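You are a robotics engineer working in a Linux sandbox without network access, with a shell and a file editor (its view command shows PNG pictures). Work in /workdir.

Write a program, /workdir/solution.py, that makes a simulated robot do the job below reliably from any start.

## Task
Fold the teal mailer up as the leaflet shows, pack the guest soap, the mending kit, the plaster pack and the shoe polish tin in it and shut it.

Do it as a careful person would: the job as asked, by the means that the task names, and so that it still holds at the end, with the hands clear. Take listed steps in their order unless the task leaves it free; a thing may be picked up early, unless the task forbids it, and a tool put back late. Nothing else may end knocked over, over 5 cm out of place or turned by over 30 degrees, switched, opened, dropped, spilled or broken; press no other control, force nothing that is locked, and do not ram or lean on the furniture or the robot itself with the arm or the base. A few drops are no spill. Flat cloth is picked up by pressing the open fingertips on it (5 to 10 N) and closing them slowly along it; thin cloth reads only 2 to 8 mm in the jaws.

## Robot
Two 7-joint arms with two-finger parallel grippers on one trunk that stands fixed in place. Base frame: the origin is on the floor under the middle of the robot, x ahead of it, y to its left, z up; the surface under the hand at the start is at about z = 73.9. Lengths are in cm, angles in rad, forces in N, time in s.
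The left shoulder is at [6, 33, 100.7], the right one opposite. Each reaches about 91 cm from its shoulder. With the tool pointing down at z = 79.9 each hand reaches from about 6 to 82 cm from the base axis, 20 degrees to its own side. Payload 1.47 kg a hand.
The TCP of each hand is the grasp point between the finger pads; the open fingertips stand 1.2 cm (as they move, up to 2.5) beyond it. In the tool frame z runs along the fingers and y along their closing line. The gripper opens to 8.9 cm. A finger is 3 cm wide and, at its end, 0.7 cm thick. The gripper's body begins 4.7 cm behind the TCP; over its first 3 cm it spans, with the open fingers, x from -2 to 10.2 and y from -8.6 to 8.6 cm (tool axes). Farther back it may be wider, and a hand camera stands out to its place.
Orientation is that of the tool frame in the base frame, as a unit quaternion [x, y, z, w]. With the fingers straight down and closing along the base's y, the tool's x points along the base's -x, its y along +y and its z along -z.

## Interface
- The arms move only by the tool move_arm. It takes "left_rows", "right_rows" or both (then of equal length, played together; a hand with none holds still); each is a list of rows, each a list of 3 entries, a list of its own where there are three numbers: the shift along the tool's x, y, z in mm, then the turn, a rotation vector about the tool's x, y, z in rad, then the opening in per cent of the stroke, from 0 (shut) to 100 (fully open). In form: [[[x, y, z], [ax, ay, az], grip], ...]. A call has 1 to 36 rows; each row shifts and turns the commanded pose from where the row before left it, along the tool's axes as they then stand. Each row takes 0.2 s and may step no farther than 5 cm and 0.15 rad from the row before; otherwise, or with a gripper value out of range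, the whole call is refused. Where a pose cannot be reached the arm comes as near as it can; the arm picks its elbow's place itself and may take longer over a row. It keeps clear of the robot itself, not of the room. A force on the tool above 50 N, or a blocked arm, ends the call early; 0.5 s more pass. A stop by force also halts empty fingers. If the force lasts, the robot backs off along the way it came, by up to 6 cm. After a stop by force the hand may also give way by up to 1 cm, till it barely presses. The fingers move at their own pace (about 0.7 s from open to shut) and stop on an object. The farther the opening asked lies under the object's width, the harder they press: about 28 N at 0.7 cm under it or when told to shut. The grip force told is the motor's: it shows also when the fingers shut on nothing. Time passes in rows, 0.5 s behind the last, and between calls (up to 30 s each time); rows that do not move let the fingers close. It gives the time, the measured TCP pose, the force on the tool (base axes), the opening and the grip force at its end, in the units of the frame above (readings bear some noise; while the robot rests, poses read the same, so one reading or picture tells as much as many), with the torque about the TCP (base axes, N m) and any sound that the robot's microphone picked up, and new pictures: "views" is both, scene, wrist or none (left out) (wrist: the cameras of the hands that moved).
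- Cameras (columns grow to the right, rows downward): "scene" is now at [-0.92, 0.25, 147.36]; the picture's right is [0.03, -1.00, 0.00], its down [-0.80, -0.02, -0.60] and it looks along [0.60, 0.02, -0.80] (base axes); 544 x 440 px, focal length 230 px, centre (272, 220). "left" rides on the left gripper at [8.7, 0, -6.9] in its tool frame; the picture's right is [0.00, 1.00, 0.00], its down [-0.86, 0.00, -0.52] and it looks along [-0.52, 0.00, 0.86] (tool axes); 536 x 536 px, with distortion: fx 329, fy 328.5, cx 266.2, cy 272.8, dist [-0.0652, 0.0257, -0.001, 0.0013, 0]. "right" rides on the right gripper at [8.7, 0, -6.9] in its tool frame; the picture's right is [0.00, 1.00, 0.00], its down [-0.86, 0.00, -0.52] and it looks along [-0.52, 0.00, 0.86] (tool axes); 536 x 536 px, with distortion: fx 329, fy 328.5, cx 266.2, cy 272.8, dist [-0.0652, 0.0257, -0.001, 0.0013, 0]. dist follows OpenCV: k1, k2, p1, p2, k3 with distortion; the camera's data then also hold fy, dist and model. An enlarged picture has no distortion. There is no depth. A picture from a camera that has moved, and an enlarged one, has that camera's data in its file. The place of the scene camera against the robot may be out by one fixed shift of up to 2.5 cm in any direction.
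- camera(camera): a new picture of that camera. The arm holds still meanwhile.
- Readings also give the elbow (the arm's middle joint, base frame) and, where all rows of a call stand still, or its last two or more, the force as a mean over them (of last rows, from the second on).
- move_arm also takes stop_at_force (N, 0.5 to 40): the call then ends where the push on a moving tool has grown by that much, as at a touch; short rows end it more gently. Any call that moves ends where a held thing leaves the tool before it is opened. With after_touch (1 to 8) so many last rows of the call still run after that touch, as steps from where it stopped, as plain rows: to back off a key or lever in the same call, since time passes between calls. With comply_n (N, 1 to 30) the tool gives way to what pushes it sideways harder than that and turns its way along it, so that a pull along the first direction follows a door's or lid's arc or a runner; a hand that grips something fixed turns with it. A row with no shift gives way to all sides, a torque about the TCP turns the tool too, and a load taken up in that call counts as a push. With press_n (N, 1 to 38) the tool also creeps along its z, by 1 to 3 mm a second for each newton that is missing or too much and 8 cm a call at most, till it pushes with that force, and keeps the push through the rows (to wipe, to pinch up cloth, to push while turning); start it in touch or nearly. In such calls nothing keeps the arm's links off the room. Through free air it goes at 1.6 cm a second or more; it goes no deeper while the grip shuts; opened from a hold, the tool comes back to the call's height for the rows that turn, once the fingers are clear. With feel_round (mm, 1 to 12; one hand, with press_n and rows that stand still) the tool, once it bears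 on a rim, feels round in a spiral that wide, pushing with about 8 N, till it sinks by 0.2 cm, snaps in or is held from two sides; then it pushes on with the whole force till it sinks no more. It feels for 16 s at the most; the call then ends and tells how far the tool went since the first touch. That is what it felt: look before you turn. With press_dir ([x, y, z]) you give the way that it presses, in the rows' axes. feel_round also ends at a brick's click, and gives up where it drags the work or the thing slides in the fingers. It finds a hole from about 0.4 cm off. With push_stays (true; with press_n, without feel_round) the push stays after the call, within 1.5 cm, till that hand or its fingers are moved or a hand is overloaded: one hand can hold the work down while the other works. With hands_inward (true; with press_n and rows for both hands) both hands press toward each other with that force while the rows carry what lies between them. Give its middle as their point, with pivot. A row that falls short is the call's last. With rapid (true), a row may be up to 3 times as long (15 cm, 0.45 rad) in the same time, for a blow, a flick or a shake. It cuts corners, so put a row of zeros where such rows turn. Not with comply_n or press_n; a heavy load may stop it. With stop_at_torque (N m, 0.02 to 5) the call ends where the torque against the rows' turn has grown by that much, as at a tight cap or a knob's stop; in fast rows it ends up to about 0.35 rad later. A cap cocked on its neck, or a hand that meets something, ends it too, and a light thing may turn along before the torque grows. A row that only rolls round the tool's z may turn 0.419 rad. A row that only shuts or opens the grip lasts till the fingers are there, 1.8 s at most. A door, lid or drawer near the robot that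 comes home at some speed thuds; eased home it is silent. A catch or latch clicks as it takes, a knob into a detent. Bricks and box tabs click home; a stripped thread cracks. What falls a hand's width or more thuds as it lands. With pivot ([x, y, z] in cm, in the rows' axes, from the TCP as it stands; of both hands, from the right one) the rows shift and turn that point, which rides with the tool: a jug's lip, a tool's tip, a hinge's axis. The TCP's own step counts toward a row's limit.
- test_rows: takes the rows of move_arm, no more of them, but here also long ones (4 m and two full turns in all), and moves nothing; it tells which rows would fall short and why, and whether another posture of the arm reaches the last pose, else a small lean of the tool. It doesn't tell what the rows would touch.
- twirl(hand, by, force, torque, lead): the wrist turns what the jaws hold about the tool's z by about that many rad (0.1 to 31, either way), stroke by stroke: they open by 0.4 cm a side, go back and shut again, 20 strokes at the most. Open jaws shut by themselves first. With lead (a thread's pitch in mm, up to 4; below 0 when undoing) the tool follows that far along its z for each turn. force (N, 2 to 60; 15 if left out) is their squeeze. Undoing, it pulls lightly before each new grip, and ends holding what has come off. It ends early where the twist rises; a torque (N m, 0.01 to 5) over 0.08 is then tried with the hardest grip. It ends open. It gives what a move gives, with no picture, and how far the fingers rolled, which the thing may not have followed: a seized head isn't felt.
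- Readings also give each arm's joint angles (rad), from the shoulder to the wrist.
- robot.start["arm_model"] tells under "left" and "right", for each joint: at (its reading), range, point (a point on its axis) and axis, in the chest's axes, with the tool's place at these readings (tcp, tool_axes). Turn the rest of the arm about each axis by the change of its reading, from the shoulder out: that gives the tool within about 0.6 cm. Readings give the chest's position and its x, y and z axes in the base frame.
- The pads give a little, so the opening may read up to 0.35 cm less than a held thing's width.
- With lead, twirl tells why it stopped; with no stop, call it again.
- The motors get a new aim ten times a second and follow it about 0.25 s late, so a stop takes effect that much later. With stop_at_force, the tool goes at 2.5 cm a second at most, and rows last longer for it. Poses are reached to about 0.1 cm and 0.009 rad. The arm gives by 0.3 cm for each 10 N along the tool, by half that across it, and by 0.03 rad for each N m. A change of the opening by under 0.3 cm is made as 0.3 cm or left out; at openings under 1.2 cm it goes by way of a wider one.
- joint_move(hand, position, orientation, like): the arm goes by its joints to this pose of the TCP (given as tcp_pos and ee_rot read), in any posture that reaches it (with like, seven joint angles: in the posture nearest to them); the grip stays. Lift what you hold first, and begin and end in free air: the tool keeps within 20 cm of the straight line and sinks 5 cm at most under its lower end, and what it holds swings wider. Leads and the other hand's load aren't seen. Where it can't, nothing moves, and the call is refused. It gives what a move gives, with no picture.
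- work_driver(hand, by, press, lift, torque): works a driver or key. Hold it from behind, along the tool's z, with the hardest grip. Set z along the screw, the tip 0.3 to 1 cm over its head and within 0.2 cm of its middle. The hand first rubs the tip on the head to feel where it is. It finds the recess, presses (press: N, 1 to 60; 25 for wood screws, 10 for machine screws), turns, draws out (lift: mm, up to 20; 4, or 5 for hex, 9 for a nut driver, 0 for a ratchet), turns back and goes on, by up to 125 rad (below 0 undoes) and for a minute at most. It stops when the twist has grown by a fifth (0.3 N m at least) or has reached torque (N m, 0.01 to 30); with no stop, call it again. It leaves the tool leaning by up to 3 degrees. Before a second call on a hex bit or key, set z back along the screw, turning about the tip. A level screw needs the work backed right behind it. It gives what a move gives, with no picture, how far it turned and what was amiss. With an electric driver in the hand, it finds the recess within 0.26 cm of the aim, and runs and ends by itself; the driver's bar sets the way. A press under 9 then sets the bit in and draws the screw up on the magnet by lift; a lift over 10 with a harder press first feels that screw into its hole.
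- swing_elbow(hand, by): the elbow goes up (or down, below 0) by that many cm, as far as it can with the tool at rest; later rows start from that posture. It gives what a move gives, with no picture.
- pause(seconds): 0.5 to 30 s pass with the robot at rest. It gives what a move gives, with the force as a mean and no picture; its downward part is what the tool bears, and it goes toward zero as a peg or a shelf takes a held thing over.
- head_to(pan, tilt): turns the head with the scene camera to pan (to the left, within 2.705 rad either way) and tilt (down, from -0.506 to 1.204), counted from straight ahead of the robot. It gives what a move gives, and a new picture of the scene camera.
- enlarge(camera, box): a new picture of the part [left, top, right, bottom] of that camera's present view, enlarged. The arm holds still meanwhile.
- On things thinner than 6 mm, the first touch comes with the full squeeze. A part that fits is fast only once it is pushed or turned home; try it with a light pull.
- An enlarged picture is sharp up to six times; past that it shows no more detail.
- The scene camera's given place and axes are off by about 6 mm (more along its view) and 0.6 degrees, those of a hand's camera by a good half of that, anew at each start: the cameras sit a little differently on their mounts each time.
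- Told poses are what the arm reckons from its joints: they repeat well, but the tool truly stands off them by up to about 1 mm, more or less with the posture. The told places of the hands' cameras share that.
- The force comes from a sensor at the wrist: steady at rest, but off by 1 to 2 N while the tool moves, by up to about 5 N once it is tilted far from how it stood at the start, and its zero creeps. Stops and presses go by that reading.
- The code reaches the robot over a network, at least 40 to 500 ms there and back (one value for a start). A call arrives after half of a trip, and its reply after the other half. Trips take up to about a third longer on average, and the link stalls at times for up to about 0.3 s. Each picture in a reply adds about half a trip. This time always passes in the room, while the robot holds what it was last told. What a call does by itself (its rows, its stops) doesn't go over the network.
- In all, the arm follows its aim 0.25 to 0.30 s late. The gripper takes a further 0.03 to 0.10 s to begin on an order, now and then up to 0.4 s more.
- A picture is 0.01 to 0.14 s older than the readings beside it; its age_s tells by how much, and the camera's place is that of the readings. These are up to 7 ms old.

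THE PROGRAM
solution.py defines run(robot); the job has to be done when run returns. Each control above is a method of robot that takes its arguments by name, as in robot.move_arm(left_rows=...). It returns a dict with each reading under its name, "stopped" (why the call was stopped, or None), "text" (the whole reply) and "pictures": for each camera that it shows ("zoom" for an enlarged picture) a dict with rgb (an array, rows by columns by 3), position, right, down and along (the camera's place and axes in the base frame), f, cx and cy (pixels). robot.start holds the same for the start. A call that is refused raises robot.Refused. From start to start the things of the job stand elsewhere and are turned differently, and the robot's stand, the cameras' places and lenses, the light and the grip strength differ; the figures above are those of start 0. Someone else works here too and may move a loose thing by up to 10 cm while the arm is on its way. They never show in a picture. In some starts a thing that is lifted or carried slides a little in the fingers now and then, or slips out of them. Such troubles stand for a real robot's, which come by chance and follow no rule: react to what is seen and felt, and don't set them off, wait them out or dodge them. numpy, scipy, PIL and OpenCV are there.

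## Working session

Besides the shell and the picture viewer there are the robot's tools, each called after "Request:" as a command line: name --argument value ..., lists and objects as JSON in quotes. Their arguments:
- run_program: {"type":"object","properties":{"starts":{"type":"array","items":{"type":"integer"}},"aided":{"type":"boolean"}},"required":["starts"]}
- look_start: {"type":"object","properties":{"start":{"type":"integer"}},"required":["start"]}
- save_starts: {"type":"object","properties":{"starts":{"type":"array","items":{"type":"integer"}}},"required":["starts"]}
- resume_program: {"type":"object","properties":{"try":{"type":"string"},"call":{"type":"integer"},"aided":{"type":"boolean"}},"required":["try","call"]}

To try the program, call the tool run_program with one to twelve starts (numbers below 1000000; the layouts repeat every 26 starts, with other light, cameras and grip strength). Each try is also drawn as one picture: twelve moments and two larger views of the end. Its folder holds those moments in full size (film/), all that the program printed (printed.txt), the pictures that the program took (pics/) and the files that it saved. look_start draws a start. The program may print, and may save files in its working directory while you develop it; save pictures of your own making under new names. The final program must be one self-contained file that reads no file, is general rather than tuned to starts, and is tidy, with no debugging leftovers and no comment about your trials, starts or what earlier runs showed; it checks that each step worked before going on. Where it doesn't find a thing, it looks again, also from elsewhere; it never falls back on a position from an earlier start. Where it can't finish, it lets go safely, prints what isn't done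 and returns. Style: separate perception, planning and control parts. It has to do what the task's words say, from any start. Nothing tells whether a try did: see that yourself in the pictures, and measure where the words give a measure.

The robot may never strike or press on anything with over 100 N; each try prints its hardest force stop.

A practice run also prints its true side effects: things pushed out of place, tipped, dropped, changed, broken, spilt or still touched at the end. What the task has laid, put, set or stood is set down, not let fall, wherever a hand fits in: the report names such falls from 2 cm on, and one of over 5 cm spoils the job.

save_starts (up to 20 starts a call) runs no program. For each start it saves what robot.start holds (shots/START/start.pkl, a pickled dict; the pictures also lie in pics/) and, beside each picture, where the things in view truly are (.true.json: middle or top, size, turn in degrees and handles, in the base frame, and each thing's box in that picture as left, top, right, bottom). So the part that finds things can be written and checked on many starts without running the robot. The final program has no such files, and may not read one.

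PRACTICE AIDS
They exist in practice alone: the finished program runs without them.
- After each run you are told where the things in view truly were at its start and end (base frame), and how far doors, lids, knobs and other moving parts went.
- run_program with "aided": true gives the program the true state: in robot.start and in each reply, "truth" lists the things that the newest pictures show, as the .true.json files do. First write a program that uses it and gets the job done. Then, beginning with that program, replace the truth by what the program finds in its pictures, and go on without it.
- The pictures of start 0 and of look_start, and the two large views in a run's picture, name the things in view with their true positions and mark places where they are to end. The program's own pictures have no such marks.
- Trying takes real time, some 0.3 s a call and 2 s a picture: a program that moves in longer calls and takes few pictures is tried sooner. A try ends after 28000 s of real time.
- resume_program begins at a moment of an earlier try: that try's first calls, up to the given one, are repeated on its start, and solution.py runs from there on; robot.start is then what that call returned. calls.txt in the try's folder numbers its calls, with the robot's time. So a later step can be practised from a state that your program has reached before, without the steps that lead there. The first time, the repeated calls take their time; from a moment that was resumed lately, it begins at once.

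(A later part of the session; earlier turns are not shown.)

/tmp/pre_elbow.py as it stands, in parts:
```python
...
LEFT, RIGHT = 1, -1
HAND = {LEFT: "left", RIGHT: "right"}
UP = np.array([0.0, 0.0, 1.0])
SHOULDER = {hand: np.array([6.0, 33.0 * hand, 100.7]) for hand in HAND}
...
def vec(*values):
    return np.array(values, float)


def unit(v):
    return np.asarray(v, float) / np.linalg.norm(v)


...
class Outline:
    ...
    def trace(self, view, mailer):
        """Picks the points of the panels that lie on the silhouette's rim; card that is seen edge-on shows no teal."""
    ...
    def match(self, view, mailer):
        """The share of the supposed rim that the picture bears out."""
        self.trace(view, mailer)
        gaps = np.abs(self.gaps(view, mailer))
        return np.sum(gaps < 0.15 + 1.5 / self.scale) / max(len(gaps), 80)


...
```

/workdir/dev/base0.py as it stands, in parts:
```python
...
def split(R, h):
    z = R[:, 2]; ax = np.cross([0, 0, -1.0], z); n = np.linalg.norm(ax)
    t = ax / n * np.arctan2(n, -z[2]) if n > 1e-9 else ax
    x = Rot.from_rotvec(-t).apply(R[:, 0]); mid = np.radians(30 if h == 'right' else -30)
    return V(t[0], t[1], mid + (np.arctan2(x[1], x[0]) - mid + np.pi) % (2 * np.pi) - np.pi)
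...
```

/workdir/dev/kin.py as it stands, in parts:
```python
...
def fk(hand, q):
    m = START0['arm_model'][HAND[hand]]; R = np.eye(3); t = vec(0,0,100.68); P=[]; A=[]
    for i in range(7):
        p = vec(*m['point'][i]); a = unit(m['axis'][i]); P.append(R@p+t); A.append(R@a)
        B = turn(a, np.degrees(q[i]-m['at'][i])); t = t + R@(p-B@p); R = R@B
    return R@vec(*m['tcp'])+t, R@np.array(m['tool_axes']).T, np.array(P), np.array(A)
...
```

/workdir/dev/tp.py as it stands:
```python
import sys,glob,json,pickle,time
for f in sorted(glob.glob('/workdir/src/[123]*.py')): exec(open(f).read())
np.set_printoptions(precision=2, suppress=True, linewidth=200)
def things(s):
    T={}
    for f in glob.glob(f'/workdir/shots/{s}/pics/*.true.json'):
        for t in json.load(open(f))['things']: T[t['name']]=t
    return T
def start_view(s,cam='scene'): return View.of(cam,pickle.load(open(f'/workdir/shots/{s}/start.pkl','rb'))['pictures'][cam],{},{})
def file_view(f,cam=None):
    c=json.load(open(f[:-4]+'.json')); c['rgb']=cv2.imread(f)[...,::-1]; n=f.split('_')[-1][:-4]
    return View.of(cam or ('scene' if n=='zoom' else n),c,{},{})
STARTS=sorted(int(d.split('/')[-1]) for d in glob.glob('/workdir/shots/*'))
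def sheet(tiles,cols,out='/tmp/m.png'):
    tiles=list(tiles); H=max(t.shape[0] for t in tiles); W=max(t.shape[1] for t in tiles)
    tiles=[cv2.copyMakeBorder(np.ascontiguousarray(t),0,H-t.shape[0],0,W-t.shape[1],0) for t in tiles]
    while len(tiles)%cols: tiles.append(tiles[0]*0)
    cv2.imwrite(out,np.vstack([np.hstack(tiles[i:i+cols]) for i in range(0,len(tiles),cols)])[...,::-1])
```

```bash
cd /workdir && grep -n -B3 -A1 "OOR" runs/044_start3/trace.txt | cut -c1-360 | head -20; dev/t 044_start3 '6' 1 | head -75 | tail -58| cut -c1-130
```

```text
1:1 s0 swin survey:1321 t2 lF0,0,0w8.87 rF0,0,0w8.87 M[55.9,-7.3,74.2]y2t0  right hand OOR: row 1 ## [0.8,-0.2,-0.3,2.0,-0.1,1.3,-2.6][44.46,12.86,104.3]g0 [0.7,-0.3,-0.6,2.3,-0.2,1.1,-2.9][44.83,-29.02,98.11]g0 ## gu[53.7,21.1,75.0]y-120t0 me[80.1,25.5,74.9]y43t0 pl[51.2,-49.0,74.9]y21t0 sh[60.1,-41.2,74.9]y-43t0
2-2 s0 move survey:1321 t3 lF0,0,0w0.00 rF0,0,0w0.00 M[55.9,-7.3,74.2]y2t0   ## [0.8,-0.2,-0.3,2.0,-0.1,1.3,-2.6][44.43,12.85,105.49]g10 [0.8,-0.3,-0.6,2.3,-0.2,1.2,-2.9][44.83,-29.0,99.33]g17 ## gu[53.7,21.1,75.0]y-120t0 me[80.1,25.5,74.9]y43t0 pl[51.2,-49.0,74.9]y21t0 sh[60.1,-41.2,74.9]y-43t0
--
90-69 s3 move _approach:1484 t141 lF0,0,-1w0.29 rF0,0,1w5.00 M[44.8,0.1,91.1]y0t39 F=67 lFE=-12  ## [-0.7,0.3,1.3,1.8,-0.0,1.4,2.3][42.09,6.13,99.72]g17 [-0.3,0.9,0.3,1.5,0.9,1.4,-0.1][59.67,-12.42,81.55]g0 ## gu[64.1,31.5,75.0]y-119t0 me[80.1,25.5,74.9]y43t0 pl[51.2,-49.0,74.9]y21t0 sh[60.1,-41.2,74.9]y-43t0
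91-70 s3 move _pinch:1479 t143 lF1,-2,-2w0.29 rF-2,1,1w0.29 M[44.9,0.0,91.2]y0t38 F=68 lFE=-12 rW=21  ## [-0.7,0.3,1.3,1.8,-0.0,1.4,2.3][42.17,6.05,99.69]g17 [-0.3,0.9,0.3,1.5,0.9,1.4,-0.1][59.79,-12.61,81.66]g17 ## gu[64.1,31.5,75.0]y-119t0 me[80.1,25.5,74.9]y43t0 pl[51.2,-49.0,74.9]y21t0 sh[60.1,-41.2,74.9]y-43t0
92-71 s3 move fold_back_wall:1637 t151 lF-3,0,-1w0.32 rF2,0,1w0.32 M[51.7,0.0,74.2]y-1t0 F=79 LID=-23 lFE=-12 rFE=-12 rW=-6  ## [-1.6,-0.4,2.3,2.4,0.6,0.4,1.7][45.35,6.12,79.59]g18 [-0.7,0.9,0.7,2.0,1.1,1.2,-2.7][52.95,-12.97,85.01]g18 ## gu[64.1,31.5,75.0]y-119t0 me[80.1,25.5,74.9]y43t0 pl[51.2,-49.0,74.9]y21t0 sh[60.1,-41.2,74.9]y-43t0
93:72 s3 swin fold_back_wall:1637 t152 lF-3,-1,-1w0.32 rF2,0,2w0.32 M[51.7,-0.1,74.2]y-1t0 F=79 LID=-23 lFE=-12 rFE=-12 rW=-6 right hand OOR: row 1 ## [-1.6,-0.4,2.3,2.4,0.6,0.4,1.7][45.36,6.11,79.59]g17 [-0.5,0.8,0.4,2.0,1.2,1.4,-2.8][52.98,-12.98,85.03]g17 ## gu[64.1,31.5,75.0]y-119t0 me[80.1,25.5,74.9]y43t0 pl[51.2,-49.0,74.9]y21t0 sh[60.1,-41.2,74.9]y-43
94-73 s3 move fold_back_wall:1637 t154 lF0,-2,-1w0.32 rF-1,2,0w0.29 M[52.0,0.0,74.6]y0t3 B=67 F=81 LID=-11 lFE=-12  ## [-1.6,-0.4,2.3,2.4,0.6,0.4,1.8][45.51,6.1,79.67]g17 [-0.4,0.9,0.4,1.6,1.2,1.4,-1.9][62.43,-12.91,85.34]g17 ## gu[64.1,31.5,75.0]y-119t0 me[80.1,25.5,74.9]y43t0 pl[51.2,-49.0,74.9]y21t0 sh[60.1,-41.2,74.9]y-43t0
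--
142-111 s5 enla look:1429 t0 M[51.9,0.1,74.3]y1t0 B=51 F=80 lFE=-12 rBE=80 rFE=88  ## gu[64.1,31.5,75.0]y-119t0 me[80.1,25.5,74.9]y43t0 pl[51.2,-49.0,74.9]y21t0 sh[60.1,-41.2,74.9]y-43t0
143-111 s5 fit1 m0.93 d-0.0,0.0,0  0.1s
144-112 s5 move fold_ears:1652 t220 lF0,0,0w0.00 rF0,0,0w0.29 M[51.9,0.1,74.3]y1t1 B=51 F=83 LID=-12 lFE=-12 rBE=80 rFE=88  ## [-1.6,1.0,1.8,2.0,-0.9,1.6,-0.2][50.67,44.13,98.13]g16 [-0.2,0.4,0.8,2.3,-0.5,0.5,2.5][46.04,-6.2,79.74]g18 ## gu[64.1,31.5,75.0]y-119t0 me[80.1,25.5,74.9]y43t0 pl[51.2,-49.0,74.9]y21t0 sh[60.1,-41.2,74.9]y-43t0
145:113 s5 swin _fold_ear:1666 t222 lF0,0,0w0.00 rF0,0,0w0.29 M[51.9,0.1,74.3]y1t0 B=51 F=84 LID=-12 lFE=-12 rBE=80 rFE=88 left hand OOR: row 1 ## [-2.2,0.1,2.0,2.0,-0.1,1.1,-0.8][50.7,44.06,98.16]g16 [-0.2,0.4,0.8,2.3,-0.5,0.5,2.5][46.01,-6.21,79.72]g17 ## gu[64.1,31.5,75.0]y-119t0 me[80.1,25.5,74.9]y43t0 pl[51.2,-49.0,74.9]y21t0 sh[60.1,-41.2,74.9]y-43t0
146-114 s5 move _fold_ear:1666 t225 lF0,0,0w0.00 rF0,0,0w0.29 M[51.9,0.1,74.3]y1t0 B=51 F=84 rBE=80 rFE=88  ## [-2.7,-0.6,2.4,1.9,1.4,1.4,-2.3][62.45,23.83,85.04]g16 [-0.2,0.4,0.8,2.3,-0.5,0.5,2.5][46.01,-6.19,79.73]g17 ## gu[64.1,31.5,75.0]y-119t0 me[80.1,25.5,74.9]y43t0 pl[51.2,-49.0,74.9]y21t0 sh[60.1,-41.2,74.9]y-43t0
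--
185-146 s6 move _unpinch:1501 t281 lF0,-1,0w4.00 rF0,0,0w0.32 M[51.5,-0.1,74.4]y1t1 B=80 F=78 LID=-11 rBE=89 rFE=89  ## [-2.7,-1.1,2.3,1.8,1.9,2.2,-2.2][59.38,19.95,86.57]g0 [-0.1,0.4,0.6,2.1,-0.6,0.6,-2.3][51.5,-9.34,79.04]g17 ## gu[64.1,31.5,75.0]y-119t0 me[80.1,25.5,74.9]y43t0 pl[51.2,-49.0,74.9]y21t0 sh[60.1,-41.2,74.9]y-43t0
186-147 s6 move _hold_walls_up:1747 t285 lF0,0,-1w0.00 rF0,0,0w0.32 M[51.5,-0.1,74.4]y1t1 B=80 F=78 LID=-11 lFE=89 rBE=89 rFE=89  ## [-2.0,-0.8,1.5,2.1,1.3,1.7,-3.0][51.75,28.41,92.21]g14 [-0.1,0.4,0.6,2.1,-0.6,0.6,-2.3][51.51,-9.3,79.01]g17 ## gu[64.1,31.5,75.0]y-119t0 me[80.1,25.5,74.9]y43t0 pl[51.2,-49.0,74.9]y21t0 sh[60.1,-41.2,74.9]y-43t0
187-148 s6 move _hold_walls_up:1748 t287 lF0,0,0w0.00 rF-1,-1,8w0.32 M[51.5,-0.1,74.2]y1t0 B=87 F=87 LID=-11 lFE=89 rBE=90 rFE=90  ## [-2.0,-0.8,1.5,2.1,1.3,1.7,-3.0][51.74,28.43,92.21]g14 [-0.1,0.5,0.6,2.1,-0.6,0.6,-2.2][51.63,-9.22,78.01]g18 ## gu[64.1,31.5,75.0]y-119t0 me[80.1,25.5,74.9]y43t0 pl[51.2,-49.0,74.9]y21t0 sh[60.1,-41.2,74.9]y-43t0
188:149 s6 move _raise_side:1680 t289 lF0,0,0w0.00 rF0,0,6w0.32 M[51.4,-0.2,75.3]y1t6 B=88 F=88 LID=-11 rBE=90 rFE=90 rOUT=6 left hand OOR: row 3 (row 3: joint 1, 7 at its end (1 is at the shoulder); short by 3.1 cm and 0.105 rad) ## [-3.1,-0.1,2.9,2.3,0.9,1.0,-3.1][50.43,27.21,86.24]g15 [-0.2,0.5,0.7,2.2,-0.5,0.4,-2.3][51.63,-9.7,77.95]g17 ## gu[64.1,31.5,7
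189-150 s6 move _release:1592 t291 lF0,0,0w1.21 rF0,-1,7w0.32 M[51.4,-0.2,75.3]y1t6 B=88 F=88 LID=-11 rBE=90 rFE=90 rOUT=6  ## [-3.1,-0.1,2.9,2.3,0.8,1.0,-3.0][50.34,28.47,87.81]g0 [-0.2,0.5,0.7,2.2,-0.5,0.4,-2.3][51.63,-9.68,77.94]g17 ## gu[64.1,31.5,75.0]y-119t0 me[80.1,25.5,74.9]y43t0 pl[51.2,-49.0,74.9]y21t0 sh[60.1,-41.2,74.9]y-43t0
150  _release:592 lw1.21 rF0,-1,7w0.32 M[51.4,-0.2,75.3]y1t6 B=88 F=88 LID=-11 rOUT=6 
151  _release:595 lw1.21 rF0,-1,6w0.32 M[51.4,-0.2,75.3]y1t6 B=88 F=88 LID=-11 rOUT=6 
152  _withdraw:460 lw1.21 rF0,-1,6w0.32 M[51.4,-0.2,75.3]y1t6 B=88 F=88 LID=-11 rOUT=6 
153  _release:592 lw1.21 rw1.48 M[51.3,-0.3,74.2]y1t0 B=61 F=78 LID=-11 rBE=80 
154  _release:595 lw1.21 rw1.48 M[51.3,-0.3,74.2]y1t0 B=61 F=78 LID=-11 rBE=80 
155  _withdraw:460 lw1.21 rw1.48 M[51.3,-0.3,74.2]y1t0 F=78 rBE=80 
156 s6 swin rest:454 lw1.21 rw1.48 M[51.3,-0.3,74.2]y1t0 F=78 rBE=80 right hand OOR: row 1
157  rest:454 M[51.3,-0.3,74.2]y1t0 rBE=80 
158  rest:456 M[51.3,-0.3,74.2]y1t0 rBE=80 
159 1 m0.92 d0.2,-0.0,-0 lOUT=-3(0) lTOP=4(0) lIN=1(0) 0.1s
159 1 m0.92 d0.2,-0.0,-0 lOUT=-3(0) lTOP=3(0) lIN=1(0) 0.2s
159 1 m0.81 d0.2,-0.1,-0 lOUT=-5(0)(0)(0) 0.2s
159 1 m0.80 d0.2,-0.1,-0 lOUT=-4(0)(0)(0) 0.2s
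159 1 m0.83 d0.2,-0.1,-0(0) lTOP=95(0) lIN=95(0) 0.1s
160  rest:454 M[51.3,-0.3,74.2]y1t0 rBE=80 
161  _hold_walls_up:739 lw4.97 M[51.3,-0.3,74.2]y1t0 B=61 LID=-11 lBE=83 
162 s6 swin _take:468 lw4.97 M[51.3,-0.3,74.2]y1t0 B=61 LID=-11 lBE=83 left hand OOR: row 1
163  _take:468 lw4.97 M[51.3,-0.3,74.2]y1t0 B=61 F=78 LID=-11 lBE=83 
165 2 m0.93 d0.1,-0.0,-0 B=63(61) 0.2s
166 s6 swin _pinch:477 lw4.97 M[51.3,-0.3,74.2]y1t0 B=61 F=78 LID=-11 lBE=83 left hand OOR: row 1
167  _pinch:477 lw4.97 M[51.3,-0.3,74.2]y1t0 B=61 F=78 LID=-11 lBE=83 
168  _approach:484 lw4.97 M[51.3,-0.3,74.2]y1t0 B=61 LID=-11 lBE=83 
169  _pinch:479 lw0.29 M[51.3,-0.3,74.2]y1t0 B=61 LID=-11 lBE=83 
170 1 m0.98 d0.2,0.0,-0  0.1s
171  _hold_walls_up:742 lw0.29 M[51.1,-0.4,74.2]y1t0 B=81 F=78 LID=-9 lBE=83 
172  _take:468 lw0.29 rw3.96 M[51.1,-0.4,74.2]y1t0 LID=-9 lBE=83 rBE=80 
174 2 m0.97 d0.1,-0.0,0  0.2s
175  _pinch:477 lw0.29 rw3.96 M[51.1,-0.4,74.2]y1t0 LID=-9 lBE=83 rBE=80 
176  _approach:484 lw0.29 rw3.96 M[51.1,-0.4,74.2]y1t0 B=81 F=78 lBE=83 rBE=80 
177  _pinch:479 lw0.32 rw0.32 M[51.1,-0.4,74.2]y1t0 B=81 F=78 lBE=83 
178  _unpinch:501 lw4.00 rw0.32 M[51.1,-0.5,74.2]y1t0 B=81 F=78 LID=-11 
179  _hold_walls_up:747 rw0.32 M[51.1,-0.5,74.2]y1t0 B=81 F=78 LID=-11 
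180  _hold_walls_up:748 rF0,0,7w0.29 M[51.2,-0.5,74.2]y1t0 B=92 F=90 LID=-11 
181  _raise_side:680 rF1,1,4w0.32 M[51.1,-0.6,75.3]y1t7 B=92 F=91 rOUT=7 
182 s6 swin _raise_side:682 rF1,1,3w0.32 M[51.1,-0.6,75.3]y1t7 B=92 F=91 rOUT=7 left hand OOR: row 1
183  _raise_side:682 lF0,2,0w0.00 rF0,0,5w0.32 M[51.1,-0.6,75.4]y1t7 F=91 lIN=2 lOUT=2 lTOP=2 rOUT=7 
184 s6 swin _raise_side:683 rF0,0,5w0.32 M[51.1,-0.6,75.4]y1t7 F=91 lIN=2 lOUT=2 lTOP=2 rOUT=7 left hand OOR: row 1
185  _raise_side:683 rF1,-2,6w0.32 M[51.2,-0.5,74.4]y1t1 F=90 lIN=9 lOUT=18 lTOP=10 
186 s6 swin _raise_side:684 rF0,-1,6w0.32 M[51.2,-0.5,74.4]y1t1 F=90 lIN=9 lOUT=19 lTOP=10 left hand OOR: row 1
187  _raise_side:684 rF0,0,6w0.32 M[51.1,-0.5,74.2]y1t0 lIN=6 lOUT=86 lTOP=7 
188  _raise_side:685 lF0,1,2w6.05 rF0,-2,6w0.32 M[51.1,-0.7,74.2]y1t0 lIN=13 lTOP=66 
189  _roll_side:697 lF0,-1,2w2.48 rF0,-1,6w0.32 M[51.1,-0.6,74.2]y1t0 lIN=47 
190  _roll_side:698 lw2.84 rF0,-1,6w0.32 M[51.1,-0.6,74.2]y1t0 F=90 lIN=62 lTOP=98 
191  lock_side:729 lw2.84 rF-3,-2,10w0.32 M[51.1,-0.5,74.2]y1t0 F=90 lIN=62 lTOP=98 
192  _click_home:960 lF0,2,-1w0.92 rF0,1,9w0.32 M[51.1,-0.3,74.3]y1t0 lIN=111 lTOP=69 
193  _click_home:961 lF0,-2,-2w0.92 rF0,1,9w0.32 M[51.1,-0.3,74.3]y1t0 lIN=111 lTOP=69 
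194  _click_home:964 lF0,-3,0w1.67 rF-1,2,9w0.32 M[51.1,-0.2,74.2]y1t0 lIN=109 lTOP=70 
195  _click_home:964 lF0,-4,2w1.48 rF0,2,8w0.32 M[51.1,-0.2,74.2]y1t0 lIN=109 lTOP=70 
196  _click_home:964 lw1.37 rF0,2,8w0.32 M[51.1,-0.2,74.2]y1t0 F=91 lIN=108 lTOP=70 
197  _click_home:964 lF0,3,0w1.44 rF0,1,8w0.32 M[51.1,-0.2,74.2]y1t0 F=91 lIN=107 lTOP=70 
198  _click_home:964 lF0,2,-1w1.44 rF0,-1,8w0.32 M[51.1,-0.4,74.4]y1t1 F=91 lIN=107 lTOP=70 
199  _click_home:964 lF1,-4,0w1.48 rF0,1,7w0.32 M[51.1,-0.3,74.2]y1t0 lIN=107 lTOP=70 
200  _click_home:964 lF0,-5,3w1.51 rF0,1,6w0.32 M[51.1,-0.3,74.2]y1t0 F=91 lIN=107 lTOP=70 
201  _click_home:964 lw1.40 rF0,1,7w0.32 M[51.1,-0.3,74.2]y1t0 F=91 lIN=107 lTOP=70 
202  _click_home:964 lF0,3,0w1.44 rF0,0,7w0.32 M[51.1,-0.3,74.2]y1t0 F=91 lIN=107 lTOP=70 
203  _click_home:964 lF0,3,-1w1.44 rF0,-1,8w0.32 M[51.1,-0.4,74.4]y1t1 F=91 lIN=107 lTOP=70 
204  _click_home:964 lF1,-4,0w1.48 rF0,1,7w0.32 M[51.1,-0.3,74.2]y1t0 lIN=107 lTOP=70 
205  _click_home:964 lF0,-4,2w1.48 rF0,1,7w0.32 M[51.1,-0.3,74.2]y1t0 F=91 lIN=107 lTOP=70 
```

```bash
cd /workdir && dev/t 044_start3 '6' 1 | tail -n +76 | grep -E "_click_home:96[0567]|_roll_side|passed|_approach.*OUT|rest" | sed 's/M\[[^]]*\]//' | cut -c1-130
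```

```text
209  _click_home:965 rF0,0,7w0.32 y1t0 lIN=107 lTOP=70 
210  _click_home:966 lF-9,6,25w0.00 rF1,0,6w0.32 y1t0 lIN=106 lTOP=70 
211  _click_home:967 rF0,0,7w0.32 y1t0 lIN=107 lTOP=70 
218  rest:454 y1t0 lTOP=70 rBE=80 
219  rest:456 y1t0 lTOP=70 rBE=80 
223  rest:454 y1t0 lTOP=70 rBE=80 
251  _roll_side:697 lF-6,13,30w3.04 rF0,-3,5w0.32 y2t0 lIN=32 lOUT=44 
252  _roll_side:698 lF0,3,2w2.72 rF1,-2,1w0.32 y2t0 lIN=17 lOUT=40 lTOP=102 stopped in row 5 (left hand): the force on the tool pa
259  rest:454 y1t0 lIN=22 lOUT=46 lTOP=62 rBE=80 
269  _approach:484 lw5.04 y1t0 B=61 F=78 LID=-11 lBE=83 lIN=22 lOUT=46 lTOP=62 
282  _roll_side:695 lw6.05 rF-1,-1,7w0.32 y2t0 B=90 F=89 lIN=22 lOUT=46 lTOP=62 
283 s6 swin _approach:484 lw6.05 rF-1,-1,7w0.32 y2t0 B=90 F=89 lIN=22 lOUT=46 lTOP=62 left hand OOR: row 1
284  _approach:484 lw6.05 rF0,-1,7w0.32 y2t0 lIN=34 lOUT=67 lTOP=78 
285  _roll_side:697 lF0,3,2w2.45 rF0,-1,7w0.32 y2t0 lIN=47 lTOP=93 
286  _roll_side:698 lF1,4,3w2.88 rF0,-1,7w0.32 y2t0 F=89 lIN=58 lTOP=99 
288  _click_home:960 lF0,3,-1w0.92 rF-1,-1,8w0.32 y3t0 lIN=110 lTOP=70 
305  _click_home:965 rF0,-1,6w0.32 y3t0 lIN=108 lTOP=70 
306  _click_home:966 lF-8,8,28w0.00 rF1,-1,6w0.32 y3t0 lIN=108 lTOP=70 
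307  _click_home:967 rF0,-1,7w0.32 y3t0 lIN=108 lTOP=70 
314 s6 swin rest:454 lw1.21 rw1.48 y2t0 LID=-11 lTOP=70 rBE=80 left hand OOR: row 1
315  rest:454 y2t0 lTOP=70 rBE=80 
316  rest:456 y2t0 lTOP=70 rBE=80 
320  rest:454 y2t0 lTOP=70 rBE=80 
348  _roll_side:697 lw2.52 rF-1,0,11w0.32 y5t0 lIN=106 lTOP=70 
349  _roll_side:698 lw2.81 rF-2,-1,11w0.32 y5t0 F=91 lIN=106 lTOP=70 
351  _click_home:960 lF1,-2,0w0.92 rF-2,-1,14w0.32 y5t0 lIN=110 lTOP=70 
368  _click_home:965 rF0,1,10w0.32 y5t0 lIN=108 lTOP=71 
369  _click_home:966 lF-8,10,29w0.00 rF1,1,9w0.32 y5t0 lIN=107 lTOP=72 
370  _click_home:967 rF0,1,10w0.32 y5t0 lIN=108 lTOP=71 
377 s6 swin rest:454 lw1.21 rw1.48 y5t0 LID=-11 lTOP=71 rBE=80 left hand OOR: row 1
378  rest:454 y5t0 lTOP=71 rBE=80 
```

```bash
cd /workdir && cat > dev/pull.py <<'EOF'
import sys,glob,re
for run in sys.argv[1:]:
  for d in sorted(glob.glob(f'/workdir/runs/{run}*')):
    K={}; rows=[]; prev=None; out=''
    try: L=open(d+'/trace.txt').read().split('\n')
    except: continue
    for l in L:
        m=re.match(r'(\d+) s6 move (\w+)',l)
        if not m: continue
        now={n:re.search(r' '+n+r'=(-?\d+)',l) for n in ('F','B','lTOP')}; now={k:v[1] for k,v in now.items() if v}; K.update(now)
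        f=re.search(r'rF(\S+)w(\S+)',l); z=float(re.findall(r',([\d.]+)\]g',l)[1])
        if float(f[2])<0.4 and float(f[2])>0.2:
            if prev is None: prev=z; out+=f"\n  @{m[1]} F{K.get('F')} B{K.get('B')}"
            if prev-z>0.3 and (m[2] in('_hold_walls_up','lock_side') or m[2]=='_roll_side' and 'F' in now): out+=f" | {m[2][:5]} dz{prev-z:.2f} {f[1].split(',')[2]}N F{now.get('F','?')} B{now.get('B','?')}"
        else: prev=None
    if out: print(d.split('/')[-1],out[:330].replace('\n',' ',1))
EOF
python3 dev/pull.py 039 040 041 042 043 044
```

```text
040_start9    @178 F79 B78 | _hold dz0.81 13N F87 B86 | _roll dz1.03 10N F90 B? | lock_ dz1.03 14N F90 B?
041_start0    @148 F79 B81 | _hold dz0.75 16N F86 B86 | _roll dz0.86 11N F87 B? | lock_ dz0.89 15N F87 B?
041_start1    @138 F76 B80 | _hold dz0.54 17N F82 B85 | _roll dz0.78 13N F84 B? | lock_ dz0.79 16N F84 B?
041_start5    @139 F79 B81 | _hold dz0.87 13N F88 B89 | _roll dz1.02 8N F90 B? | lock_ dz1.03 14N F90 B?
042_start0    @149 F79 B80 | _hold dz0.56 19N F85 B84 | _roll dz0.84 12N F88 B? | lock_ dz0.84 16N F88 B?
042_start5    @139 F78 B81 | _hold dz0.86 12N F87 B88 | _roll dz1.00 8N F88 B? | lock_ dz1.00 12N F88 B?
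042_start9    @166 F78 B80 | _hold dz0.90 13N F87 B87 | _roll dz1.10 11N F89 B? | lock_ dz1.12 16N F89 B?
043_start11    @150 F80 B81 | _hold dz0.65 14N F87 B86 | _roll dz0.83 10N F89 B? | lock_ dz0.83 15N F89 B?
043_start13    @142 F78 B80 | _hold dz0.57 17N F84 B85 | _roll dz0.74 14N F86 B? | lock_ dz0.74 18N F86 B?
043_start3    @149 F78 B79 | _hold dz1.12 7N F89 B90 | _roll dz1.20 6N F90 B? | lock_ dz1.21 9N F90 B?
  @189 F78 B80 | _hold dz0.95 8N F88 B88 | _roll dz1.26 4N F91 B? | lock_ dz1.26 8N F91 B?
  @228 F78 B80 | _hold dz0.93 8N F88 B88 | _roll dz1.05 6N F89 B? | lock_ dz1.17 8N F90 B?
  @265 F78 B80 | _hold dz1.03 9N F88 B90 | _roll dz1.08 
043_start6    @159 F77 B80 | _hold dz0.62 14N F83 B85 | _roll dz0.85 10N F86 B? | lock_ dz0.85 13N F86 B?
044_start3    @145 F78 B80 | _hold dz1.03 8N F87 B87
  @177 F78 B81 | _hold dz1.06 7N F90 B92 | _roll dz1.11 6N F90 B? | lock_ dz1.12 10N F90 B?
  @239 F78 B81 | _hold dz0.96 9N F88 B89
  @278 F78 B81 | _hold dz0.95 8N F88 B89 | _roll dz1.02 7N F89 B90 | _roll dz1.06 7N F89 B? | lock_ dz1.08 10N F90 B?
  @336 F90 B82 | _hold dz0.59 16N F92
044_start4    @167 F78 B80 | _hold dz0.79 13N F86 B87 | _roll dz0.97 10N F88 B? | lock_ dz0.97 13N F88 B?
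```

```bash
cd /workdir && cat dev/joints.py dev/ext.py; python3 dev/ext.py 044_start4 044_start3 043_start11; grep " swin " runs/044_start4/trace.txt -B1 | grep -v '^--' | awk -F' ## ' '{split($1,a," "); print a[1],a[2],a[3],a[4],$2}' | sed -E 's/\[[-0-9.]+,[-0-9.]+,[-0-9.]+\]g[0-9]+//g'
```

```text
import sys,glob,re,pickle,numpy as np
M=pickle.load(open('/workdir/shots/0/start.pkl','rb'))['arm_model']; R=np.array(M['left']['range']); 
if len(sys.argv)>2: print(R.round(2).tolist())
for d in sorted(glob.glob(f'/workdir/runs/{sys.argv[1]}*')):
    w={}
    for l in open(d+'/trace.txt'):
        p=l.split(' ## ')
        if len(p)<3 or ' move ' not in p[0] or ' s0 ' in p[0] and int(l.split()[0])<3: continue
        for h,q in zip('lr',p[1].split()):
            q=np.array(eval(q.split(']')[0]+']')); m=np.minimum(q-R[:,0],R[:,1]-q); j=m.argmin(); a=l.split()
            if m[j]<0.3: k=f"{a[1]}{h}J{j+1}"; w[k]=min(w.get(k,(9,)),(round(float(m[j]),2),a[3]))
    print(d[-9:],' '.join(f"{k}:{v[0]}@{v[1]}" for k,v in w.items()))
"""right arm's sideways extent in real runs: dev/ext.py RUNS"""
exec(open('/workdir/dev/pics.py').read()); _a=sys.argv[1:]; exec(open('/workdir/dev/kin.py').read())
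import re as _re
W={}
for run in _a:
    for l in open(glob.glob(f'/workdir/runs/{run}*')[0]+'/trace.txt'):
        p=l.split(' ## ')
        if len(p)<3: continue
        q=_re.findall(r'\[((?:-?[\d.]+,){6}-?[\d.]+)\]',p[1]); _,_,P,A=fk(RIGHT,vec(*eval(q[1]))); b=P[4]+A[4]*((P[3]-P[4])@A[4])
        e=max(-b[1]+4.5,-P[3][1]+6,-P[4][1]+6); k=p[0].split()[1]+p[0].split()[3].split(':')[0]
        if e>W.get(k,(0,))[0]: W[k]=(e,run[-2:])
print(' '.join(f"{k}={e:.0f}({r})" for k,(e,r) in W.items() if e>60))
s2rest=60(t4) s3_take=60(t4) s3_pinch=60(t4) s3_approach=60(t4) s3fold_back_wall=67(11) s3_unpinch=66(11) s4_fold_ear=67(11) s4_unpinch=65(11) s7_raise_side=71(11) s7lock_side=61(11) s7rest=60(11) s8_pinch=65(11) s8_approach=61(11) s8_unpinch=65(11) s8_fold_wing=69(11) s12_reach_for=60(11) s12_pick=60(11) s13rest=65(11)
85 s3 fit1 m0.92 
86 s3 swin fold_back_wall:1631 [0.3,0.2,0.4,2.5,-0.4,0.3,2.6] [-2.0,0.1,1.8,2.0,-0.2,1.2,-0.8]
112 s4 fit2 m0.82 
113 s4 swin _fold_ear:1670 [0.1,0.3,0.4,2.3,-0.3,0.4,2.3] [-0.5,0.6,0.5,1.9,0.9,0.9,-2.2]
167 s6 move _pinch:1479 [-0.6,1.0,0.6,1.7,1.1,1.3,-2.1] [-0.2,0.5,0.7,2.1,-0.7,0.6,-2.1]
168 s6 swin _unpinch:1501 [-0.2,0.9,0.1,1.7,1.4,1.5,-2.2] [-0.2,0.5,0.7,2.1,-0.7,0.6,-2.1]
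172 s6 move _raise_side:1680 [-1.0,0.6,0.9,2.3,0.4,0.5,-2.9] [-0.3,0.5,0.7,2.2,-0.7,0.5,-2.2]
173 s6 swin _raise_side:1682 [-0.9,0.6,0.9,2.3,0.5,0.5,-3.0] [-0.3,0.5,0.7,2.2,-0.7,0.5,-2.2]
174 s6 move _raise_side:1682 [-0.9,0.7,0.9,2.3,0.4,0.4,-2.9] [-0.3,0.5,0.7,2.2,-0.7,0.5,-2.2]
175 s6 swin _raise_side:1683 [-0.9,0.6,0.9,2.3,0.5,0.4,-3.0] [-0.3,0.5,0.7,2.2,-0.7,0.5,-2.2]
176 s6 move _raise_side:1683 [-1.0,0.6,1.0,2.4,0.3,0.5,-2.8] [-0.2,0.5,0.7,2.1,-0.7,0.6,-2.1]
177 s6 swin _raise_side:1684 [-0.9,0.5,0.9,2.3,0.5,0.5,-3.0] [-0.2,0.5,0.7,2.1,-0.7,0.6,-2.1]
215 s7 move _raise_side:1680 [-0.5,0.6,0.9,2.2,-0.7,0.6,-2.2] [-1.1,0.7,1.0,2.4,0.3,0.4,-2.9]
216 s7 swin _raise_side:1682 [-0.5,0.6,0.9,2.2,-0.7,0.6,-2.2] [-1.0,0.6,0.9,2.4,0.5,0.5,-3.1]
217 s7 move _raise_side:1682 [-0.5,0.6,0.9,2.2,-0.7,0.6,-2.2] [-1.0,0.6,1.0,2.4,0.4,0.4,-2.9]
218 s7 swin _raise_side:1683 [-0.5,0.6,0.9,2.2,-0.7,0.6,-2.2] [-0.9,0.6,0.9,2.4,0.5,0.4,-3.0]
219 s7 move _raise_side:1683 [-0.3,0.6,0.9,2.1,-0.7,0.7,-2.2] [-1.0,0.6,1.1,2.4,0.4,0.4,-2.8]
220 s7 swin _raise_side:1684 [-0.3,0.6,0.9,2.1,-0.7,0.7,-2.1] [-0.9,0.5,1.0,2.4,0.6,0.5,-3.0]
266 s8 move fold_tuck_and_wings:1758 [-1.0,1.4,1.4,2.2,1.4,0.3,-1.6] [-1.6,-0.6,2.1,2.2,0.9,0.8,1.6]
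267 s8 swin fold_tuck_and_wings:1759 [-0.3,0.6,0.4,2.2,1.9,1.3,-1.5] [-1.6,-0.6,2.1,2.2,0.9,0.8,1.6]
271 s8 move _fold_wing:1775 [-0.2,0.4,0.5,2.1,1.7,1.0,-0.1] [-0.8,1.1,0.9,1.7,0.7,1.0,-2.0]
272 s8 swin _fold_wing:1776 [-0.2,0.4,0.5,2.1,1.7,1.0,-0.1] [-0.4,0.9,0.4,1.6,1.1,1.3,-2.2]
```

```bash
cd /workdir && cat > /tmp/sp.py <<'EOF'
exec(open('/workdir/dev/pics.py').read()); exec(open('/workdir/dev/kin.py').read())
import re as _re
def info(h,q):
    p,R,P,A=fk(h,vec(*q)); b=P[4]+A[4]*((P[3]-P[4])@A[4]); line=unit(P[4]-SHOULDER[h]); e=P[3]-SHOULDER[h]; r=np.linalg.norm(e-line*(e@line))
    return e@unit(np.cross(UP,line))*h, r, h*P[3][1], max(h*b[1]+4.5,h*P[3][1]+6,h*P[4][1]+6)
for run in sys.argv[1:]:
  last={}
  for l in open(glob.glob(f'/workdir/runs/{run}*')[0]+'/trace.txt'):
    p=l.split(' ## ')
    if len(p)<3: continue
    q=_re.findall(r'\[((?:-?[\d.]+,){6}-?[\d.]+)\]',p[1]); a=p[0].split()
    for h,k in ((LEFT,0),(RIGHT,1)):
        i=info(h,eval(q[k]))
        if h in last and (abs(i[0]-last[h][0])>7 or a[2]!='move' and abs(i[0]-last[h][0])>1): print(a[0],a[1],a[2],a[3][:12],HAND[h][0],f"splay {last[h][0]:.0f}->{i[0]:.0f} r{i[1]:.0f} y{i[2]:.0f} X{i[3]:.0f}",q[k][:14])
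        last[h]=i
EOF
python3 /tmp/sp.py 044_start4 | awk '$4!~/^_slide|^survey|^_views/' | head -70
```

```text
6 s0 move _feel_level: l splay -2->11 r21 y33 X39 -0.2,0.7,0.9,1
59 s1 move rest:1454 r splay -12->-0 r23 y34 X47 -0.9,-0.0,0.7,
66 s1 move rest:1454 r splay -14->8 r23 y42 X53 -1.9,0.3,1.7,2
68 s2 move fold_front_w r splay 8->-6 r28 y17 X23 -1.5,-0.4,2.6,
75 s2 move fold_front_w r splay -4->4 r28 y35 X41 -1.5,0.2,2.3,2
76 s2 move rest:1454 r splay 4->17 r23 y51 X60 -1.7,0.7,1.8,2
86 s3 swin fold_back_wa r splay 17->3 r23 y37 X49 -2.0,0.1,1.8,2
87 s3 move fold_back_wa r splay 3->-8 r14 y30 X50 -2.9,-1.1,2.4,
97 s3 move rest:1454 r splay -12->-21 r22 y14 X44 -2.1,-1.1,1.2,
98 s3 join rest:1456 r splay -21->-2 r23 y31 X45 -1.1,-0.1,0.9,
110 s4 move _fold_ear:16 r splay -2->14 r23 y50 X58 -1.0,0.8,1.0,2
113 s4 swin _fold_ear:16 r splay 14->6 r22 y41 X47 -0.5,0.6,0.5,1
118 s4 move _fold_ear:16 r splay 6->-2 r28 y31 X39 -0.6,-0.1,0.6,
119 s4 move _fold_ear:16 r splay -2->6 r28 y36 X42 -0.5,0.3,0.8,2
168 s6 swin _unpinch:150 l splay 9->2 r19 y38 X45 -0.2,0.9,0.1,1
172 s6 move _raise_side: l splay -0->12 r26 y47 X54 -1.0,0.6,0.9,2
175 s6 swin _raise_side: l splay 13->12 r26 y46 X52 -0.9,0.6,0.9,2
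177 s6 swin _raise_side: l splay 13->10 r26 y44 X50 -0.9,0.5,0.9,2
205 s6 move lock_side:17 l splay 7->-4 r26 y28 X34 -0.6,-0.2,0.9,
205 s6 move lock_side:17 r splay 7->-5 r27 y28 X34 -0.6,-0.2,0.9,
208 s7 move _take:1468 l splay -2->9 r24 y35 X41 -0.5,0.4,1.1,2
215 s7 move _raise_side: r splay -2->15 r27 y50 X57 -1.1,0.7,1.0,2
216 s7 swin _raise_side: r splay 15->12 r27 y47 X54 -1.0,0.6,0.9,2
220 s7 swin _raise_side: r splay 14->11 r27 y43 X49 -0.9,0.5,1.0,2
246 s7 move lock_side:17 l splay 8->-8 r26 y25 X31 -0.8,-0.3,1.1,
246 s7 move lock_side:17 r splay 7->-5 r27 y28 X34 -0.6,-0.2,0.9,
248 s7 join rest:1456 l splay -8->-2 r23 y31 X45 -1.1,-0.1,0.9,
250 s8 move _take:1468 r splay -2->-12 r25 y17 X23 -1.4,-0.5,1.9,
266 s8 move fold_tuck_an l splay 11->24 r25 y55 X62 -1.0,1.4,1.4,2
267 s8 swin fold_tuck_an l splay 24->6 r25 y37 X43 -0.3,0.6,0.4,2
271 s8 move _fold_wing:1 r splay -5->14 r19 y50 X59 -0.8,1.1,0.9,1
272 s8 swin _fold_wing:1 r splay 14->6 r18 y41 X48 -0.4,0.9,0.4,1
307 s10 move pack:1796 l splay -2->6 r25 y36 X42 -0.4,0.4,0.6,2
345 s13 move _swing_lid:1 l splay -2->9 r14 y38 X46 -0.3,1.2,0.7,1
353 s13 move _lid_angle:1 l splay 8->-2 r23 y32 X49 -1.0,-0.1,0.7,
353 s13 move _lid_angle:1 r splay 7->-0 r25 y33 X39 -0.6,-0.0,0.6,
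```

```bash
cd /workdir && python3 /tmp/sp.py 044_start3 | awk '$4!~/^_slide|^survey|^_views/' | head -24
```

```text
7 s0 move _feel_level: r splay -2->10 r17 y34 X40 -0.2,0.9,0.9,1
49 s2 move fold_front_w r splay -0->-19 r28 y13 X19 -0.8,-0.8,2.0,
56 s2 move fold_front_w r splay -18->-5 r27 y28 X34 -0.2,-0.2,1.0,
64 s3 move _approach:14 l splay -5->5 r28 y32 X38 -0.4,0.2,1.0,2
71 s3 move fold_back_wa l splay 7->-8 r27 y18 X24 -1.6,-0.4,2.3,
71 s3 move fold_back_wa r splay 4->12 r23 y47 X54 -0.7,0.9,0.7,2
72 s3 swin fold_back_wa r splay 12->7 r23 y43 X50 -0.5,0.8,0.4,2
103 s4 move rest:1454 l splay 8->21 r23 y57 X67 -1.6,1.0,1.8,2
113 s5 swin _fold_ear:16 l splay 21->2 r23 y36 X49 -2.2,0.1,2.0,2
114 s5 move _fold_ear:16 l splay 2->-8 r22 y28 X47 -2.7,-0.6,2.4,
121 s5 move _fold_ear:16 l splay -8->5 r29 y38 X44 -2.3,0.2,2.2,2
122 s5 move _fold_ear:16 l splay 5->-4 r28 y27 X33 -2.1,-0.2,2.3,
129 s5 move rest:1454 l splay -6->2 r23 y36 X49 -2.2,0.1,2.0,2
131 s6 move _hold_walls_ l splay 2->-9 r21 y28 X50 -2.7,-0.6,2.3,
149 s6 move _raise_side: l splay -18->-1 r26 y34 X46 -3.1,-0.1,2.9,
155 s6 move _withdraw:14 r splay 4->18 r26 y51 X58 -1.5,0.7,1.7,2
156 s6 swin rest:1454 r splay 18->5 r27 y38 X44 -1.8,0.2,1.9,2
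158 s6 join rest:1456 l splay 2->-2 r23 y31 X45 -1.1,-0.1,0.9,
161 s6 move _hold_walls_ l splay -2->8 r22 y45 X53 -1.0,0.5,0.9,1
162 s6 swin _take:1468 l splay 8->4 r22 y40 X47 -0.6,0.4,0.5,1
166 s6 swin _pinch:1477 l splay 9->3 r15 y40 X48 -0.3,1.1,0.2,1
181 s6 move _raise_side: l splay 1->13 r27 y48 X55 -1.1,0.6,1.0,2
182 s6 swin _raise_side: l splay 13->11 r27 y45 X51 -1.0,0.5,1.0,2
186 s6 swin _raise_side: l splay 14->11 r27 y45 X51 -1.0,0.5,1.0,2
```

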